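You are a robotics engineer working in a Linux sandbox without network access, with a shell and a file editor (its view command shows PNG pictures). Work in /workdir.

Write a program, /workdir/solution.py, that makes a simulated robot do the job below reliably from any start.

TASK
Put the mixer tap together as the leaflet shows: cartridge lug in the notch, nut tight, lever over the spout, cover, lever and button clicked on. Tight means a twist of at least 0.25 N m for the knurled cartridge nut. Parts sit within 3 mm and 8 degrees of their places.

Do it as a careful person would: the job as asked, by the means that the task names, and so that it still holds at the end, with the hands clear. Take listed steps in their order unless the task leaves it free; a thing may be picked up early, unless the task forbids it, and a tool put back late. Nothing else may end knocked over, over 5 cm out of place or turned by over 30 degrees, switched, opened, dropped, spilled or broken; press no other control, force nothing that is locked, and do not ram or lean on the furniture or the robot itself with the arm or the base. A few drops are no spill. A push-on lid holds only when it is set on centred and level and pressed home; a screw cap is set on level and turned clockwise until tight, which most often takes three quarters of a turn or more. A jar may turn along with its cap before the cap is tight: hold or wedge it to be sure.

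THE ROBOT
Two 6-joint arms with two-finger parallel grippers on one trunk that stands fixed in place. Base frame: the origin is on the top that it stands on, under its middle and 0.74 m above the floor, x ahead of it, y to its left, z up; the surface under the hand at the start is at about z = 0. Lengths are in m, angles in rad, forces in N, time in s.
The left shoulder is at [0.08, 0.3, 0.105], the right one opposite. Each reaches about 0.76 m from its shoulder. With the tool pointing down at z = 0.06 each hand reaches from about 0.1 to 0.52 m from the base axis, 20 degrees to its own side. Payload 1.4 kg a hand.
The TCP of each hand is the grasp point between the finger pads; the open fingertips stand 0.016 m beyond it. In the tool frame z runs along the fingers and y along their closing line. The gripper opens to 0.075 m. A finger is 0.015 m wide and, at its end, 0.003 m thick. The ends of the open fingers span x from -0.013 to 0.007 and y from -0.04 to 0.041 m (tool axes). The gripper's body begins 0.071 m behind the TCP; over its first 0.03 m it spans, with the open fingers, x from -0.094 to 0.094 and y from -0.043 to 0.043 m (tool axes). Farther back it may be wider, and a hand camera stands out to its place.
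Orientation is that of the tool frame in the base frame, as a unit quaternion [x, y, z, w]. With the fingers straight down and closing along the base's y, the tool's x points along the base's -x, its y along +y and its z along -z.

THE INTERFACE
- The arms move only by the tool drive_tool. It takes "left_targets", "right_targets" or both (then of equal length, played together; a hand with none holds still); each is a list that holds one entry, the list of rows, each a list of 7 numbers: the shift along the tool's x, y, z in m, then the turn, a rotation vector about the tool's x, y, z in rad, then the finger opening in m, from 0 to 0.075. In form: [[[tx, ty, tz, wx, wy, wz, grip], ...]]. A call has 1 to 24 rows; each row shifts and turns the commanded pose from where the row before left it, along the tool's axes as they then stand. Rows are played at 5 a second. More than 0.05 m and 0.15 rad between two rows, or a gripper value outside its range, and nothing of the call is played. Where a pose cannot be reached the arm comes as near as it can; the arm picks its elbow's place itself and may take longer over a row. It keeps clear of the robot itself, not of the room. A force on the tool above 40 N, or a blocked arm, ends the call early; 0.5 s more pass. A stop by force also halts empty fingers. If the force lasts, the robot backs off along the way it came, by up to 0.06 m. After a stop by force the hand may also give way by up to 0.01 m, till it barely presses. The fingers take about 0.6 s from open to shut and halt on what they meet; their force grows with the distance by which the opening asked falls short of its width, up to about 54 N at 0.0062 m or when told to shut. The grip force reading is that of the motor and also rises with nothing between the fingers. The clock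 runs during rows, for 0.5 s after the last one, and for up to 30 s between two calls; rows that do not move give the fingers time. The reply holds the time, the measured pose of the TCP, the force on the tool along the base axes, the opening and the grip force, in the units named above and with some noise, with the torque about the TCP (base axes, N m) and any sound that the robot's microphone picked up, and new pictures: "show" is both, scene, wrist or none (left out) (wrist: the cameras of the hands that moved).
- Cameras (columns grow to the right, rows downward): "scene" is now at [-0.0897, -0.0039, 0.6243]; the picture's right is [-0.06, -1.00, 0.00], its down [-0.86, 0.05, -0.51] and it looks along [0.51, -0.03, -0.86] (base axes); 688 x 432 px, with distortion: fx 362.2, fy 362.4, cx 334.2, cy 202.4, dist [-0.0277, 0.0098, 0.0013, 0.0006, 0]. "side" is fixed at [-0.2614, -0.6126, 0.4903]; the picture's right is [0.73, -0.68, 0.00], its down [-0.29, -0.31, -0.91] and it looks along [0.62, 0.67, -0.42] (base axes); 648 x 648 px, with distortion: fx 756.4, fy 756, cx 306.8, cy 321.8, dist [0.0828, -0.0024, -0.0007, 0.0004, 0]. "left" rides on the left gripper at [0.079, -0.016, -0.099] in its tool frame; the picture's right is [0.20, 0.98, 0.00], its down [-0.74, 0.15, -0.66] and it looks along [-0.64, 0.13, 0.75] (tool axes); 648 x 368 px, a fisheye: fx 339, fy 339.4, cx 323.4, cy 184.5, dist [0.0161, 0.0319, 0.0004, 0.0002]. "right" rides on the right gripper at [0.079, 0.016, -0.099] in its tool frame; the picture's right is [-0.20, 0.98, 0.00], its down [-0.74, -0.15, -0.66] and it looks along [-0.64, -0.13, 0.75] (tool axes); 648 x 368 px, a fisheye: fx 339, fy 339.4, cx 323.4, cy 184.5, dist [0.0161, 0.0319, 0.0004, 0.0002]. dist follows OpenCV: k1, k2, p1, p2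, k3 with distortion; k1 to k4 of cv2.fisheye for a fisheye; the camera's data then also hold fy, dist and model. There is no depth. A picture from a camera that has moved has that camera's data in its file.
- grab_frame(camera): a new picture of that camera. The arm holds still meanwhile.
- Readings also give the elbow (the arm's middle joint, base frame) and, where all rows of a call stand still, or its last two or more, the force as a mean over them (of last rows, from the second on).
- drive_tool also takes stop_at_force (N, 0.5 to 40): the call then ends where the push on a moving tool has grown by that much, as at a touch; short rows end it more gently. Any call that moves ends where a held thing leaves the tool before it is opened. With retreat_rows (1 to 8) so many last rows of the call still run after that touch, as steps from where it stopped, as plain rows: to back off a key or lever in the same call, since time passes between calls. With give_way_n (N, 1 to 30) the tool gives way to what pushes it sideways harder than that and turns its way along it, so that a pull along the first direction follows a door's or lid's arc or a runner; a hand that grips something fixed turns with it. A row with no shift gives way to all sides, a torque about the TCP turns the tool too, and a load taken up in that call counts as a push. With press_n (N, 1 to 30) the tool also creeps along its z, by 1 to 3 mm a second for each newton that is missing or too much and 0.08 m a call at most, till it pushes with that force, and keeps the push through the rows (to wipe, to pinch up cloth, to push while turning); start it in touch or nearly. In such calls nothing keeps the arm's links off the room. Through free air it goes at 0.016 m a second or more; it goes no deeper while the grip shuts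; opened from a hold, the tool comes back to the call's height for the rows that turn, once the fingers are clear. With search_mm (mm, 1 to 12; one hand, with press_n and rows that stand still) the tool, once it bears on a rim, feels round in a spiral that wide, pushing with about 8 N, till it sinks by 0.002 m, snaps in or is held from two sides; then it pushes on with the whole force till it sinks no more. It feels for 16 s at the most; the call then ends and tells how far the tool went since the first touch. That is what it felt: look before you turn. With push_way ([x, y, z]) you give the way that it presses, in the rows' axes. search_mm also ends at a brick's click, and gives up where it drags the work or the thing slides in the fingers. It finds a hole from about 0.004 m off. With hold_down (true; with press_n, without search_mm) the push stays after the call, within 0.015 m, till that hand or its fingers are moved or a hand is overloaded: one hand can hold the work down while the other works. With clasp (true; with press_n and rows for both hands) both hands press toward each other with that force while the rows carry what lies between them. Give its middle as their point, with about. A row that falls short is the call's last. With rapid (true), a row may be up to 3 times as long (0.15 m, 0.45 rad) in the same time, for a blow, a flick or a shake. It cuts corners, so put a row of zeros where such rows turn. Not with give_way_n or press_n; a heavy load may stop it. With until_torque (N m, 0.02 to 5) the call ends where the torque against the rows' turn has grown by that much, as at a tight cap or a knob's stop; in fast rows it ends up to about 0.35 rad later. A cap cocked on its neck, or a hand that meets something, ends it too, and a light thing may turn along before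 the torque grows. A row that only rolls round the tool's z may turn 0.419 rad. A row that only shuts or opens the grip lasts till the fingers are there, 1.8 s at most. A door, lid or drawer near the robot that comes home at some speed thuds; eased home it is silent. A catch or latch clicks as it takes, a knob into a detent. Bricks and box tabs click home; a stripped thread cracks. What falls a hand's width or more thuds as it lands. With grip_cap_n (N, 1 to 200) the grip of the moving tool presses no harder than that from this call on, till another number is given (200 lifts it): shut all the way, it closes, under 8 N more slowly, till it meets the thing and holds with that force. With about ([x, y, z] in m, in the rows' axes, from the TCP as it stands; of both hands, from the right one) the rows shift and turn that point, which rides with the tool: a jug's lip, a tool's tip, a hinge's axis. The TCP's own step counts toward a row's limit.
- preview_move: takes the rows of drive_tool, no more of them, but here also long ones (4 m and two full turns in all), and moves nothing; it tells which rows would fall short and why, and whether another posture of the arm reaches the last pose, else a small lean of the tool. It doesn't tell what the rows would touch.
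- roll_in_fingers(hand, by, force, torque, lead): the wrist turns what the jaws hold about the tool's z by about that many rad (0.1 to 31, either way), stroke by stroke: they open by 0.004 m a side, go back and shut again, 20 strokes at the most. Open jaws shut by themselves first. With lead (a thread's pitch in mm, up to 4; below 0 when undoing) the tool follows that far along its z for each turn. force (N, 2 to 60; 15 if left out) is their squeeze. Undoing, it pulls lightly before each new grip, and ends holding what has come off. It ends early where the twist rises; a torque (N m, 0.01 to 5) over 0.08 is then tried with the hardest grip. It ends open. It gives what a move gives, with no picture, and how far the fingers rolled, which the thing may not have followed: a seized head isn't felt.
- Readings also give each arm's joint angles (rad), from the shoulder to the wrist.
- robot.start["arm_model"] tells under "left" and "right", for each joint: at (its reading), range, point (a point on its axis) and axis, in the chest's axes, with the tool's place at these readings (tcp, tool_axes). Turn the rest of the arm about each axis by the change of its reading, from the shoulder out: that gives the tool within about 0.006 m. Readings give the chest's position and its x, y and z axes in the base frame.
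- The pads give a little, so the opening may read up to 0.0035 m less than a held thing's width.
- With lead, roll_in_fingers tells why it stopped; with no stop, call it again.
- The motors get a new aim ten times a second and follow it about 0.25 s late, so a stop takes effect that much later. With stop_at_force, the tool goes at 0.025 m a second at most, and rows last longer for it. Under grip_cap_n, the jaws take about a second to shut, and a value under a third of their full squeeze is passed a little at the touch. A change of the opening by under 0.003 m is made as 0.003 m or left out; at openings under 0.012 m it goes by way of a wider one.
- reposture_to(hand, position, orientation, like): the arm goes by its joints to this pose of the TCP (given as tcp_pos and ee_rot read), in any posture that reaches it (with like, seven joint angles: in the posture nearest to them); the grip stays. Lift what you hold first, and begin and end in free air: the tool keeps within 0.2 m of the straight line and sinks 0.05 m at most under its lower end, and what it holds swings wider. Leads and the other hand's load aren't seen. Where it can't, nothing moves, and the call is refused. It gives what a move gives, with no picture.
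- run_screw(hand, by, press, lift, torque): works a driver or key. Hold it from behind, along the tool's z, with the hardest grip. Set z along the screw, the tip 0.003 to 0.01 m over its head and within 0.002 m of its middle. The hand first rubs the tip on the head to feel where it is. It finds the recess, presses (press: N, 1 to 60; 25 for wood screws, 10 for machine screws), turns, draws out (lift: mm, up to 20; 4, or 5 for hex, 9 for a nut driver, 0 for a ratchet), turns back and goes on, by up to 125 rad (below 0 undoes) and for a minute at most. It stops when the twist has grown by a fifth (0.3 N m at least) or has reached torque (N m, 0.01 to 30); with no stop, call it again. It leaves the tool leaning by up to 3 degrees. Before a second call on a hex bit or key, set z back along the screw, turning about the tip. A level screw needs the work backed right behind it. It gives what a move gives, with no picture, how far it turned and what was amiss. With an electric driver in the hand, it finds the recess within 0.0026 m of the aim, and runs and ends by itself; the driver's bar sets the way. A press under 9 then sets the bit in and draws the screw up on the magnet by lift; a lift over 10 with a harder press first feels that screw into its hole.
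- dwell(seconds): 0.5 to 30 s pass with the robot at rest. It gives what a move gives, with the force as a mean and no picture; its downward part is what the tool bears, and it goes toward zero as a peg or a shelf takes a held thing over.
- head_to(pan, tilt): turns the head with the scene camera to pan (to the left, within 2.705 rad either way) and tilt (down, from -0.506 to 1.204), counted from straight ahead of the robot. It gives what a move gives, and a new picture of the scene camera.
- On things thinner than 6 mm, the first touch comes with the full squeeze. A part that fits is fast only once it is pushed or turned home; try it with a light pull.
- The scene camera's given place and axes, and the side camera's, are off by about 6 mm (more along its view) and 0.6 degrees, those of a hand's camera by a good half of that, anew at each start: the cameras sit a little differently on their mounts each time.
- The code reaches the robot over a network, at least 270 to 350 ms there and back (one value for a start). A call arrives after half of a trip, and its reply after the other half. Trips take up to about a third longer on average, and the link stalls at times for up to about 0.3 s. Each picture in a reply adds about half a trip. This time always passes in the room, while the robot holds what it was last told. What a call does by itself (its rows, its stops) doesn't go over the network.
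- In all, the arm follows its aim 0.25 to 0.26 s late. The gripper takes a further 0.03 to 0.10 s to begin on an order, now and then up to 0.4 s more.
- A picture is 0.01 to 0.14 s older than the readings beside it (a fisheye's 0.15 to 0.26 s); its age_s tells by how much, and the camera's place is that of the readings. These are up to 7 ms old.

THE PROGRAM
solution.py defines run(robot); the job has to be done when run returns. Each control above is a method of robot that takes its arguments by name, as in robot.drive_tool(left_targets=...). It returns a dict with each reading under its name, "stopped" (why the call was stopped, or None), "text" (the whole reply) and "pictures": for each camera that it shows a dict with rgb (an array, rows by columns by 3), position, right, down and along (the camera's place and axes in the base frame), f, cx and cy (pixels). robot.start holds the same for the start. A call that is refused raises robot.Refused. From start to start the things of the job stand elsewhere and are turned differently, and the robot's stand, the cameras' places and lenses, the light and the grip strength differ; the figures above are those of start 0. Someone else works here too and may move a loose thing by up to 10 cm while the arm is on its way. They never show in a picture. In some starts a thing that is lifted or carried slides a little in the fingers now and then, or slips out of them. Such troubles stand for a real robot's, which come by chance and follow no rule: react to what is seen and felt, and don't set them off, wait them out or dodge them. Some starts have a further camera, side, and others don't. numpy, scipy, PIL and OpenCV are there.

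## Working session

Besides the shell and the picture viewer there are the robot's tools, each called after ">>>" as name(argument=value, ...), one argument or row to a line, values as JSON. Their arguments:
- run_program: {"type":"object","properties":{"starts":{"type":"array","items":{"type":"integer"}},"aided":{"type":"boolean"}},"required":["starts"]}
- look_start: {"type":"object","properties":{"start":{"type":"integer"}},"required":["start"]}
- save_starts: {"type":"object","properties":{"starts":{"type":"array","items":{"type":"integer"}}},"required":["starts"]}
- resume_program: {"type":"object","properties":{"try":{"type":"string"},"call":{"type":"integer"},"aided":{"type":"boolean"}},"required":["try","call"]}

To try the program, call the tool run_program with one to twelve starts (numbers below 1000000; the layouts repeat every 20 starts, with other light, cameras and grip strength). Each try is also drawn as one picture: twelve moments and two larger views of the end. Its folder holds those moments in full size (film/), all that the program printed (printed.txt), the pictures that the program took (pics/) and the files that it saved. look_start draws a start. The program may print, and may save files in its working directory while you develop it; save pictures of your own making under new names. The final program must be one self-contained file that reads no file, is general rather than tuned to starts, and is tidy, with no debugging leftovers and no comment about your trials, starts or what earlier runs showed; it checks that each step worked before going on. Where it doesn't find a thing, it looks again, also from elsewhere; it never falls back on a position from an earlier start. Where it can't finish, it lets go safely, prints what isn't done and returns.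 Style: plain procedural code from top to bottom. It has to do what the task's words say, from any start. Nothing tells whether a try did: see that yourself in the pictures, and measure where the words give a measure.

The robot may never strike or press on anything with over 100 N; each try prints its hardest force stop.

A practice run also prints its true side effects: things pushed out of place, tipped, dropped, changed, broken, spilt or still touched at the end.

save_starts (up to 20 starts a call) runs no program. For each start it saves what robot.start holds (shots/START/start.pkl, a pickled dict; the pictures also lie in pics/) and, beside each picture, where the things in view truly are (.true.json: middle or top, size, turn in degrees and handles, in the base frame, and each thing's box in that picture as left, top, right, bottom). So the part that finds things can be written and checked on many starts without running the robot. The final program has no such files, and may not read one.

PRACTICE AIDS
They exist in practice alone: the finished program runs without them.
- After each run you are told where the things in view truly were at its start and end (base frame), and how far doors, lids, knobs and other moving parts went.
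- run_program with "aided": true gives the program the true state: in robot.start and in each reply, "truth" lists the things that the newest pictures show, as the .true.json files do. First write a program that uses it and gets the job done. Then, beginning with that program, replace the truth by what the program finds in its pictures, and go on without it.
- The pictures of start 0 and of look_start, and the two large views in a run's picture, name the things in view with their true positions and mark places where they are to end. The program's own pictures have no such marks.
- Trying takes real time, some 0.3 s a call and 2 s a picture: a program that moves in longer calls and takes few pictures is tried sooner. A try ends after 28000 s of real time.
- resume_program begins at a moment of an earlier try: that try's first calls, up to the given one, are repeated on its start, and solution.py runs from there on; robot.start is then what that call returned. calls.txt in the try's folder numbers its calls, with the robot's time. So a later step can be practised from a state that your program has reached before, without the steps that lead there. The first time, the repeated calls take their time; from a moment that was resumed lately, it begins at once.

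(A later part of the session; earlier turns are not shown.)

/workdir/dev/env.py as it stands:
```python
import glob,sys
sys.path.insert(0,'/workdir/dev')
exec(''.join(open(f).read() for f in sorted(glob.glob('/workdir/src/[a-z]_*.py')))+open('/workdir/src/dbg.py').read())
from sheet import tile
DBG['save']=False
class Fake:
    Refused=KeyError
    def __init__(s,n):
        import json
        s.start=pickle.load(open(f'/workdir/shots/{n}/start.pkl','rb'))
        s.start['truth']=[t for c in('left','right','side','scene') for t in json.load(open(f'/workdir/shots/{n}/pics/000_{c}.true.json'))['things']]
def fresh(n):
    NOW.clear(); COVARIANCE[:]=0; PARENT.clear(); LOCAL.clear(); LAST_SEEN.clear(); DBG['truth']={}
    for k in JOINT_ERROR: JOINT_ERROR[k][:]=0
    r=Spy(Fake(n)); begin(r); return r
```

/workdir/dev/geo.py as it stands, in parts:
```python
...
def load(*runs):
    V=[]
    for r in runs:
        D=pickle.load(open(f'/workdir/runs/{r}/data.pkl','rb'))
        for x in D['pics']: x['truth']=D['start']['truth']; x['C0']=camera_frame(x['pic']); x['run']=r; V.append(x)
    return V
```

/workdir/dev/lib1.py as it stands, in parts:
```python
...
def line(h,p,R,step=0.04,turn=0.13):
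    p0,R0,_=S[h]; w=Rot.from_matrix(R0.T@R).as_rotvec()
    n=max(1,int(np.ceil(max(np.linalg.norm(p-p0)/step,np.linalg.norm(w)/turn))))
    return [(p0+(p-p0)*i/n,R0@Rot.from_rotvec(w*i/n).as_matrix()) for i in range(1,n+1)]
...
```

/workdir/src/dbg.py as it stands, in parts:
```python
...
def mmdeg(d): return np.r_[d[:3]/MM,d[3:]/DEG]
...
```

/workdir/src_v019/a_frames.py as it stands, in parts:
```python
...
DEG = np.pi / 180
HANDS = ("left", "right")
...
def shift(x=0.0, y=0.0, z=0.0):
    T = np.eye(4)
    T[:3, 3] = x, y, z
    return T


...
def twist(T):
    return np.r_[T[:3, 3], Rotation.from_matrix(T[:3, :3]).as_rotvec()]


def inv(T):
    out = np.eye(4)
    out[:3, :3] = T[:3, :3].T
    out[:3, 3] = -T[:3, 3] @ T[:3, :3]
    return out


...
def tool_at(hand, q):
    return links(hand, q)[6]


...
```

View /workdir/pics/m.png

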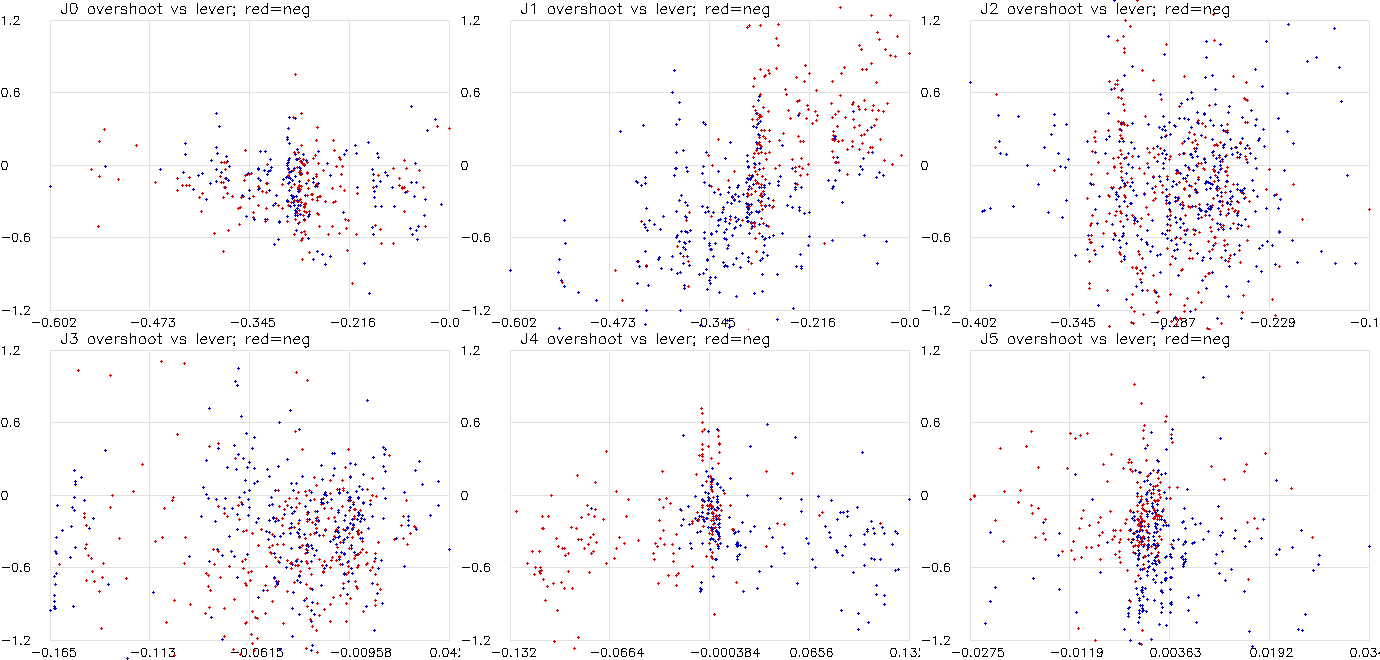

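```bash
cd /workdir; cat > dev/glide3.py <<'EOF'
import numpy as np,cv2,sys
sys.path.insert(0,'/workdir/dev')
from plot import *; from sheet import tile
np.set_printoptions(precision=2,suppress=True,linewidth=200)
K=np.load('/workdir/dev/glides.npy'); way,miss,moved,q,last,L=(K[:,4+6*i:10+6*i] for i in range(6))
for s,h in ((51,1),(50,1),(41,0)):
  print(s,h)
  for i in np.flatnonzero((K[:,0]==s)&(K[:,2]==h))[:34]:
    print(int(K[i,1]),int(K[i,3]),' | '.join(f'{way[i,j]:4.1f} {last[i,j]:5.1f} {miss[i,j]:5.2f}' for j in (1,2,3)),'q',q[i,1:4].round(0),'w %.3f'%K[i,-4],'tcp',K[i,-3:].round(1))
EOF
python3 dev/glide3.py
```

```text
51 1
2 12 -1.0  -1.1 -0.40 | -1.0  -0.4 -0.33 | -0.8  -0.0  0.76 q [-6. 63. 78.] w 0.075 tcp [-4.2  1.2  1.9]
12 17 -1.0  -0.3 -0.31 |  1.0   1.2 -0.38 |  0.1  -0.1 -0.57 q [-23. 118.  78.] w 0.075 tcp [ 2.9 -2.6  2.3]
15 20  1.0   0.3 -0.32 | -0.4   0.3  0.75 |  0.0  -0.0 -0.22 q [ 9. 97. 71.] w 0.075 tcp [-1.2 -2.4 -2.7]
17 15 -1.0  -0.7 -0.57 |  1.0   0.5 -0.11 |  1.0   0.3 -0.15 q [-22. 116.  82.] w 0.075 tcp [0.7 0.9 2.7]
326 17  1.0   0.4 -0.75 |  1.0   0.9  1.02 | -1.0  -0.2  0.18 q [ 10. 104.  73.] w 0.075 tcp [-5.9 -0.4 -0.8]
328 8  1.0   0.6 -0.60 |  1.0   1.1  1.16 | -1.0  -1.7  0.41 q [ 12. 112.  63.] w 0.075 tcp [-8.2  0.1 -1.7]
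335 6 -1.0  -0.4 -0.10 | -1.0  -2.1  1.11 |  1.0   2.5 -0.18 q [ 10. 105.  72.] w 0.056 tcp [-4.5 -1.6 -4. ]
338 5  1.0   0.4 -0.34 | -1.0  -0.4  0.63 |  1.0   0.2  0.02 q [21. 63. 81.] w 0.056 tcp [-1.8 -1.8 -0.8]
340 6 -1.0  -0.2  0.62 |  1.0   1.3  0.42 | -1.0  -1.2  0.58 q [20. 68. 77.] w 0.056 tcp [-2.2 -2.  -6. ]
346 8 -1.0  -0.2  0.20 |  1.0   1.3  0.06 | -1.0  -1.1  1.00 q [18. 76. 70.] w 0.056 tcp [-3.2 -3.  -1.9]
377 6  1.0   0.6 -0.88 | -1.0  -3.4  1.10 |  1.0   2.8 -0.47 q [18. 73. 73.] w 0.067 tcp [-1.7 -2.   0.4]
380 17 -1.0  -0.4 -0.75 |  1.0   1.2  0.08 | -1.0  -0.4  1.49 q [-24. 136.  52.] w 0.067 tcp [-6.8  0.9  0.7]
382 8  1.0   0.8 -0.31 |  1.0   1.4  0.31 | -1.0  -2.3  1.64 q [-21. 145.  41.] w 0.067 tcp [-8.8  0.7 -1.8]
389 6 -1.0  -0.4 -0.81 | -1.0  -2.4  1.07 |  1.0   2.8  0.54 q [-25. 136.  52.] w 0.041 tcp [-6.2 -3.  -3.3]
391 13  1.0   1.9 -0.38 | -1.0  -2.1  1.51 |  1.0   0.8 -0.35 q [16. 70. 76.] w 0.041 tcp [-2.9 -1.9 -4.9]
393 5 -1.0  -0.3  0.30 |  1.0   1.4 -0.02 | -1.0  -1.3  1.27 q [15. 74. 74.] w 0.041 tcp [-4.6 -2.5 -2.7]
417 6  1.0   1.4 -0.70 | -1.0  -4.6  1.35 |  1.0   3.3 -0.31 q [18. 61. 83.] w 0.041 tcp [-2.4 -2.3 -2. ]
419 3 -1.0  -3.3  1.16 |  1.0  10.0  0.42 | -1.0  -7.7  1.30 q [17. 69. 78.] w 0.041 tcp [-3.3 -3.6 -9.6]
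421 4 -1.0  -1.3  0.43 |  1.0   2.7 -0.09 | -1.0  -2.9  1.39 q [15. 75. 73.] w 0.041 tcp [-3.8 -3.3 -3. ]
443 6  1.0   1.4 -0.70 | -1.0  -4.6  1.36 |  1.0   3.3 -0.29 q [18. 61. 84.] w 0.041 tcp [-2.1 -2.7 -1.9]
445 3 -1.0  -2.9  0.81 |  1.0   9.4  0.72 | -1.0  -7.2  0.89 q [18. 69. 78.] w 0.041 tcp [-3.1 -3.2 -8.7]
447 4 -1.0  -1.0  0.00 |  1.0   2.5  0.60 | -1.0  -2.7  1.03 q [16. 74. 74.] w 0.041 tcp [-4.3 -4.4 -3.5]
468 6  1.0   1.4 -0.57 | -1.0  -4.8  1.31 |  1.0   3.4 -0.21 q [20. 59. 85.] w 0.041 tcp [-2.1 -2.5 -2.4]
470 3 -1.0  -3.4  0.97 |  1.0  10.2  0.74 | -1.0  -8.0  0.95 q [19. 68. 79.] w 0.041 tcp [-3.1 -3.3 -9.7]
472 4 -1.0  -1.1  0.17 |  1.0   2.4  0.35 | -1.0  -2.7  1.12 q [17. 73. 75.] w 0.041 tcp [-3.7 -4.1 -3.3]
501 6  1.0   1.1 -1.03 | -1.0  -4.3  1.14 |  1.0   3.1 -0.72 q [18. 64. 81.] w 0.052 tcp [-1.1 -1.3  1.3]
504 19 -1.0  -0.8 -0.95 |  1.0   1.6  0.17 | -1.0  -0.3  1.89 q [-30. 138.  69.] w 0.045 tcp [-7.7  1.   0.8]
506 8  1.0   0.7 -0.63 |  1.0   1.4  0.22 | -1.0  -2.4  2.08 q [-28. 148.  57.] w 0.045 tcp [-8.6  1.5 -0. ]
513 6 -1.0  -0.3 -1.24 | -1.0  -2.4  0.75 |  1.0   2.7  0.78 q [-31. 139.  69.] w 0.018 tcp [-5.4 -0.3 -0.9]
517 6 -1.0  -0.4 -0.08 |  1.0   1.5  0.32 | -1.0  -1.4  0.72 q [13. 76. 70.] w 0.018 tcp [-2.8 -3.  -1.8]
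538 6  1.0   1.3 -0.87 | -1.0  -4.4  1.32 |  1.0   3.2 -0.79 q [15. 64. 78.] w 0.029 tcp [-1.  -1.3 -0.5]
541 22 -1.0  -0.2 -0.44 |  1.0   0.5  0.89 | -0.7   0.2  0.85 q [ 2. 98. 73.] w 0.039 tcp [-7.3  0.9 -2.4]
543 8  1.0   0.4 -0.46 |  1.0   1.5  1.02 | -1.0  -1.9  0.83 q [  2. 108.  62.] w 0.039 tcp [-8.1  1.4 -3. ]
550 6  1.0   0.5 -0.15 | -1.0  -2.8  1.65 |  1.0   2.6 -0.22 q [ 1. 99. 71.] w 0.013 tcp [-5.5 -0.8 -6.9]
50 1
2 13 -1.0  -1.1 -0.41 | -1.0  -0.4  0.20 | -0.9  -0.1 -0.02 q [-6. 63. 77.] w 0.075 tcp [-1.6  0.7  1. ]
12 20  0.3  -0.3 -0.30 |  1.0   0.9 -0.62 | -1.0  -0.3  0.42 q [ -4. 114.  62.] w 0.075 tcp [ 0.7 -2.1  3.1]
15 19  1.0   0.2 -0.17 | -0.8   0.0  0.17 |  0.3  -0.3 -0.17 q [12. 89. 70.] w 0.075 tcp [ 0.3 -1.  -0.3]
17 12 -1.0  -1.9 -0.41 |  1.0   1.9 -0.37 | -1.0  -0.9  0.72 q [-44. 147.  42.] w 0.075 tcp [-1.   1.7  1.8]
142 16  1.0   0.8 -0.70 |  0.5  -0.4 -0.37 | -0.4   0.4  0.36 q [27. 56. 82.] w 0.075 tcp [-1.1 -1.1  6.2]
144 9 -0.4   0.3  0.60 |  1.0   1.8 -0.15 | -1.0  -1.6  0.43 q [26. 71. 70.] w 0.075 tcp [-0.9 -0.4 -3.3]
151 13  1.0   0.7 -1.02 | -1.0  -1.1  0.62 |  1.0   2.1 -0.20 q [28. 65. 83.] w 0.066 tcp [-2.  -1.2  3.9]
157 23  1.0   0.7 -0.96 | -1.0  -1.1  0.65 |  1.0   2.2 -0.16 q [28. 65. 83.] w 0.066 tcp [-2.5 -1.1  3.4]
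163 23  1.0   0.7 -0.90 | -1.0  -1.1  0.59 |  1.0   2.2 -0.36 q [28. 65. 83.] w 0.066 tcp [-2.   0.   3.3]
169 23  1.0   0.7 -0.80 | -1.0  -1.1  0.36 |  1.0   2.2 -0.25 q [28. 65. 83.] w 0.066 tcp [-1.5 -0.2  3.6]
178 23  1.0   0.7 -0.53 | -1.0  -1.1 -0.06 |  1.0   2.2  0.04 q [29. 65. 83.] w 0.066 tcp [-1.4  0.1  3.7]
188 20  1.0   0.7 -0.92 | -1.0  -1.1  0.50 |  1.0   2.3 -0.25 q [28. 66. 82.] w 0.066 tcp [-1.3 -1.2  3.8]
215 22  1.0   0.7 -0.78 | -1.0  -1.1  0.23 |  1.0   2.3 -0.16 q [28. 66. 82.] w 0.066 tcp [-1.  -0.3  4.1]
242 22  1.0   0.7 -0.55 | -1.0  -1.1 -0.15 |  1.0   2.3  0.03 q [29. 65. 82.] w 0.066 tcp [-0.7  0.4  4.3]
263 6  1.0   1.1 -0.64 | -1.0  -4.3 -0.19 |  1.0   3.2 -0.00 q [28. 56. 81.] w 0.066 tcp [-0.6  0.2  5.1]
267 3  0.8  -0.0  0.08 |  1.0   1.5 -0.49 |  0.9   0.1  0.57 q [27. 81. 70.] w 0.075 tcp [ 0.1 -0.6  1.7]
269 8  1.0   0.3 -0.69 |  1.0   1.3 -0.31 | -1.0  -1.7  0.64 q [27. 89. 61.] w 0.075 tcp [-0.1 -0.8  5.8]
276 6 -1.0  -0.2  0.67 | -1.0  -2.2 -0.06 |  1.0   2.5  0.03 q [27. 82. 70.] w 0.056 tcp [-0.  -0.2 -4.1]
281 7 -1.0  -0.2  0.73 |  1.0   1.3 -0.44 | -1.0  -1.0  0.48 q [25. 61. 79.] w 0.056 tcp [ 0.6 -0.4 -3. ]
286 8 -1.0  -0.3  0.85 |  1.0   1.4 -0.64 | -1.0  -1.2  0.74 q [23. 69. 72.] w 0.056 tcp [-0.4  0.2 -2.9]
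316 6  1.0   0.8 -1.02 | -1.0  -3.7  0.44 |  1.0   3.0 -0.27 q [22. 65. 75.] w 0.067 tcp [-1.4 -0.8  4.7]
319 19  0.4  -0.4 -0.73 |  1.0   0.8 -0.26 | -1.0  -0.4  0.47 q [  7. 107.  59.] w 0.067 tcp [-0.8  1.   4.7]
321 9  1.0   0.6 -0.79 |  1.0   1.0 -0.13 | -1.0  -1.5  0.58 q [ 10. 114.  49.] w 0.067 tcp [-1.2  1.5  4.5]
328 6 -1.0  -0.5  0.33 | -1.0  -2.1  0.31 |  1.0   2.5 -0.08 q [  8. 107.  59.] w 0.041 tcp [-1.3 -0.4 -3. ]
330 18  1.0   0.2 -0.48 | -1.0  -0.2  0.38 |  0.5  -0.4  0.05 q [16. 95. 62.] w 0.041 tcp [-1.5 -2.2  1. ]
336 8  1.0   0.4 -0.75 |  1.0   1.1  0.02 | -1.0  -1.4  0.63 q [ 18. 102.  54.] w 0.041 tcp [-2.1  0.2  4.1]
340 6 -1.0  -0.4  0.13 | -1.0  -2.1 -0.06 |  1.0   2.5  0.31 q [17. 95. 63.] w 0.052 tcp [-1.  -0.5 -0.4]
346 9  1.0   0.6 -0.67 |  1.0   0.9 -0.38 | -1.0  -1.4  0.74 q [ 20. 102.  62.] w 0.068 tcp [-0.4  0.4  5.2]
350 6 -1.0  -0.4  0.45 | -1.0  -2.0  0.30 |  1.0   2.5 -0.03 q [18. 95. 71.] w 0.041 tcp [-1.6 -0.5 -3.8]
355 7 -0.8  -0.0  0.66 |  1.0   1.1 -0.72 | -1.0  -1.1  1.45 q [17. 73. 68.] w 0.041 tcp [-1.6 -2.7 -1.9]
387 6  1.0   1.0 -0.75 | -1.0  -4.1 -0.13 |  1.0   3.1  0.12 q [18. 64. 74.] w 0.052 tcp [-1.1 -1.4  5.5]
390 14 -1.0  -0.4  0.01 |  1.0   1.7 -0.95 | -1.0  -0.4  0.91 q [ -7. 123.  58.] w 0.045 tcp [ 0.7 -2.3  3.7]
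392 9  1.0   0.6 -0.38 |  1.0   1.1 -0.71 | -1.0  -1.8  1.04 q [ -4. 131.  47.] w 0.045 tcp [-0.  -2.1  4. ]
401 6 -1.0  -0.5 -0.24 | -1.0  -2.2 -0.18 |  1.0   2.7  0.25 q [ -8. 122.  58.] w 0.014 tcp [-0.  -0.4  1.7]
41 0
3 21 -1.0  -0.9 -0.42 |  1.0   0.7 -0.02 | -0.3   0.3  0.31 q [-27. 121.  75.] w 0.075 tcp [-0.9  2.8  0.5]
9 14  1.0   0.3 -0.06 |  1.0   0.5  0.27 |  1.0   0.6 -0.49 q [-21. 115.  77.] w 0.075 tcp [ 1.5  1.2 -1.3]
11 13  1.0   0.4 -0.26 | -1.0  -1.6  0.64 | -0.9  -0.0 -0.16 q [-7. 64. 72.] w 0.075 tcp [ 0.2 -2.6 -1.9]
22 16 -1.0  -0.4 -0.52 |  1.0   1.6  0.20 | -1.0  -0.3 -0.08 q [-26. 134.  60.] w 0.060 tcp [0.5 1.3 0.6]
24 8  1.0   0.7  0.44 |  1.0   1.4 -0.14 | -1.0  -2.0  0.11 q [-23. 143.  49.] w 0.060 tcp [-0.5  0.  -0.6]
31 6 -1.0  -0.3 -0.50 | -1.0  -2.4  0.19 |  1.0   2.7 -0.46 q [-25. 134.  60.] w 0.034 tcp [ 0.9 -1.   0.7]
33 15  1.0   1.1 -0.39 | -1.0  -1.1  0.35 |  0.5  -0.3 -0.42 q [15. 79. 70.] w 0.034 tcp [1.9 1.  0.9]
35 6  0.0   0.1  0.01 |  1.0   1.0  0.09 | -1.0  -0.9  0.08 q [15. 83. 67.] w 0.034 tcp [ 2.3  2.2 -0.4]
50 6  1.0   0.7 -0.82 | -1.0  -3.5  0.56 |  1.0   2.8 -0.50 q [16. 72. 76.] w 0.043 tcp [-0.5  0.6  2.5]
53 23 -1.0  -0.4 -0.06 |  1.0   0.8  0.21 | -0.3   0.3  0.08 q [-14. 125.  71.] w 0.074 tcp [-2.5 -2.3 -1.2]
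56 19  1.0   0.5  0.23 |  1.0   1.0 -0.10 |  1.0   0.3 -0.27 q [-17. 123.  74.] w 0.051 tcp [ 1.9  0.7 -0.2]
58 8  1.0   0.3 -0.16 |  1.0   1.5  0.33 | -1.0  -1.8 -0.38 q [-16. 133.  63.] w 0.051 tcp [ 0.   0.8 -0.8]
65 6 -0.9  -0.1  0.18 | -1.0  -2.5  0.55 |  1.0   2.6 -0.82 q [-17. 124.  73.] w 0.023 tcp [ 1.  -0.4 -2.9]
67 23  1.0   0.6 -0.58 | -1.0  -0.4  1.21 |  1.0   0.2 -0.67 q [15. 74. 78.] w 0.023 tcp [-1.   1.5 -2. ]
69 5 -1.0  -0.2  0.59 |  1.0   1.4  0.38 | -1.0  -1.3 -0.38 q [15. 78. 74.] w 0.023 tcp [ 0.8 -0.6 -5.2]
97 6  1.0   0.8 -0.93 | -1.0  -3.8  1.16 |  1.0   2.9 -0.94 q [15. 71. 79.] w 0.035 tcp [-0.9  0.5  0.5]
100 21  1.0   0.2  0.05 |  1.0   0.9 -0.04 | -1.0  -0.3 -0.23 q [  6. 108.  63.] w 0.075 tcp [ 1.5  1.1 -0.3]
102 8  1.0   0.5 -0.39 |  1.0   1.2  0.08 | -1.0  -1.7 -0.06 q [  9. 116.  53.] w 0.075 tcp [0.6 1.6 1.3]
109 6 -1.0  -0.5  0.72 | -1.0  -2.1  0.52 |  1.0   2.6 -0.42 q [  7. 108.  63.] w 0.050 tcp [-1.1  0.3 -5.8]
111 22  1.0   0.2 -0.15 |  1.0   0.3  1.14 |  1.0   0.6 -0.47 q [ 7. 80. 69.] w 0.050 tcp [ 0.5  2.3 -4.8]
113 5 -1.0  -0.3  0.49 |  1.0   1.3  0.74 | -1.0  -1.2  0.08 q [ 6. 85. 66.] w 0.050 tcp [-0.4  2.1 -7.2]
124 10 -0.6   0.0  0.66 |  1.0   1.1  0.62 | -1.0  -1.0 -0.30 q [ 5. 95. 57.] w 0.050 tcp [-0.1  0.6 -7.1]
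143 6  1.0   0.5 -0.81 | -1.0  -3.2  1.34 |  1.0   2.7 -1.19 q [ 5. 87. 64.] w 0.060 tcp [-0.7  0.2 -1.1]
146 11  1.0   0.6 -0.65 |  0.6  -0.2  1.14 |  1.0   0.6 -0.60 q [12. 78. 71.] w 0.075 tcp [-0.7  1.8 -1.4]
148 8 -0.2   0.2  0.44 |  1.0   1.7  0.92 | -1.0  -1.6 -0.53 q [11. 90. 60.] w 0.075 tcp [-0.2  1.2 -6.9]
153 15  1.0   0.6 -0.96 | -1.0  -0.8  1.27 |  1.0   2.1 -0.96 q [15. 83. 77.] w 0.067 tcp [-0.9  1.5 -0. ]
160 3  1.0   0.6 -0.69 | -1.0  -0.8  0.84 |  1.0   2.1 -0.78 q [15. 83. 77.] w 0.066 tcp [1.2 1.6 0.4]
169 3  1.0   0.6 -0.88 | -1.0  -0.8  1.20 |  1.0   2.1 -0.89 q [15. 84. 77.] w 0.066 tcp [ 0.6  2.4 -0.1]
177 3  1.0   0.6 -0.93 | -1.0  -0.8  1.33 |  1.0   2.1 -1.04 q [15. 84. 77.] w 0.066 tcp [ 1.   2.5 -0.4]
185 3  1.0   0.6 -1.39 | -1.0  -0.8  2.02 |  1.0   2.1 -1.29 q [14. 85. 76.] w 0.066 tcp [-0.3  3.9 -0.9]
196 3  1.0   0.6 -1.19 | -1.0  -0.8  1.91 |  1.0   2.1 -1.24 q [14. 85. 76.] w 0.066 tcp [-0.4  3.4 -1.6]
205 12  1.0   0.6 -0.98 | -1.0  -0.8  1.64 |  1.0   2.1 -0.98 q [15. 85. 76.] w 0.066 tcp [-3.2  1.3 -1.7]
231 6  1.0   0.5 -1.05 | -1.0  -3.2  2.22 |  1.0   2.7 -1.45 q [11. 83. 67.] w 0.066 tcp [-2.   1.8 -4. ]
234 22 -1.0  -0.2 -1.15 | -1.0  -0.3  1.45 |  1.0   0.2 -0.96 q [-8. 65. 71.] w 0.075 tcp [-3.   1.7  0.1]
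```

```bash
cd /workdir; cat > dev/glide4.py <<'EOF'
exec(open("/workdir/dev/env.py").read())
K=np.load('/workdir/dev/glides.npy'); way,miss,moved,q,last,L=(K[:,4+6*i:10+6*i] for i in range(6))
fresh(0)
for d in sorted(glob.glob('/workdir/runs/023_start*')):
    log=pickle.load(open(d+'/log.pkl','rb')); s=int(d.split('start')[1])
    for hi,h in enumerate(HANDS):
        ev=[(e['call'],'R' if e['n']=='reposture_to' else 'S') for e in log if (e['n']=='reposture_to' and e['k']['hand']==h) or (h+'_targets' in e['k'] and (e['r']['stopped'] or 'out of reach' in e['r']['text']))]
        cuts=[0]+[c for c,_ in ev]+[9999]; line=f'{s}{h[0]} '
        for (a,b),t in zip(zip(cuts,cuts[1:]),['']+[k for _,k in ev]):
            m=np.flatnonzero((K[:,0]==s)&(K[:,2]==hi)&(K[:,1]>a)&(K[:,1]<b))
            line+=f' {t}{a}'
            if len(m)>=3:
                D=[twist(shift(-0.3,0,-0.1)@tool_at(h,q[i]*DEG)@inv(tool_at(h,(q[i]-miss[i])*DEG))@shift(0.3,0,0.1)) for i in m]
                line+=f':{len(m)}{mmdeg(np.median(D,0)).round(1).tolist()}'
        print(line[:330])
EOF
python3 dev/glide4.py
```

```text
41l  0:41[-0.2, 1.3, -1.2, -0.1, -0.1, -0.0]
41r  0:23[-0.3, -0.9, 0.9, -0.1, -0.1, 0.1]
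44l  0:9[0.1, 0.3, -0.9, 0.3, -0.3, -0.0]
44r  0:4[-1.3, 2.2, 1.7, 0.0, -0.2, 0.2]
45l  0:22[-0.4, 0.6, 1.4, -0.1, 0.0, -0.0]
45r  0:8[-1.0, -0.2, 2.9, 0.1, -0.2, 0.1] S156 R158:46[-0.6, 2.4, -0.5, -0.0, 0.1, -0.0]
46l  0:29[0.5, -0.3, 1.9, -0.2, -0.2, -0.1] S293 R302 S305 R314 S317 R326 S329 R338 S341 R350 S353 R362 S365 R374 S377 R378
46r  0:41[-0.6, -0.0, 1.0, 0.1, -0.2, -0.0]
47l  0:8[-0.4, 0.5, 0.0, 0.0, 0.1, 0.0] S64 R66:48[0.5, 2.5, 0.1, 0.1, -0.4, 0.1]
47r  0:49[4.9, -0.6, -1.7, -0.1, -0.6, -0.6]
48l  0:34[0.1, -0.8, 0.8, -0.1, 0.1, -0.1]
48r  0:33[1.4, -0.1, 1.0, 0.1, -0.1, -0.1]
49l  0:25[0.5, 0.5, 1.1, 0.1, -0.2, 0.0] S419 R421:3[0.7, -0.5, 1.9, 0.1, 0.0, -0.2] S436 R441:7[-0.6, 1.1, -2.5, 1.2, 0.3, -0.0]
49r  0:6[-0.6, 0.3, 1.2, 0.1, -0.1, -0.1] S150 R152:29[-0.3, -0.8, 0.2, -0.1, -0.1, -0.0]
50l  0:24[-0.1, 0.5, 1.2, 0.1, 0.1, 0.0]
50r  0:11[-0.7, -0.1, 2.9, 0.1, -0.4, -0.3] S185 R187:39[-0.5, -0.2, 2.1, -0.1, -0.1, -0.0]
51l  0:11[0.2, -0.2, 1.9, -0.3, -0.3, 0.0] S63 R65:21[0.5, -0.2, -0.3, 0.5, -0.3, 0.3] S201 R203:44[0.2, 0.7, 2.0, -0.0, -0.2, -0.0]
51r  0:77[-4.9, -1.4, -2.9, -0.2, 0.8, -0.2]
52l  0:24[-1.1, 0.7, -0.0, 0.1, -0.0, -0.0] S291 R300 S303 S316 S317
52r  0:25[0.5, -0.2, 3.0, -0.0, -0.4, -0.0] S309 R322
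53l  0:31[0.8, 0.7, 2.6, -0.3, -0.3, -0.1] S196 R198:5[-0.8, 0.1, 3.9, -0.6, -0.3, -0.5]
53r  0:35[-0.0, 0.3, 0.5, -0.0, -0.0, 0.1]
54l  0:29[-0.9, 0.0, 0.4, 0.2, 0.2, -0.0]
54r  0:37[-1.4, -0.9, 1.3, 0.2, -0.3, -0.0]
```

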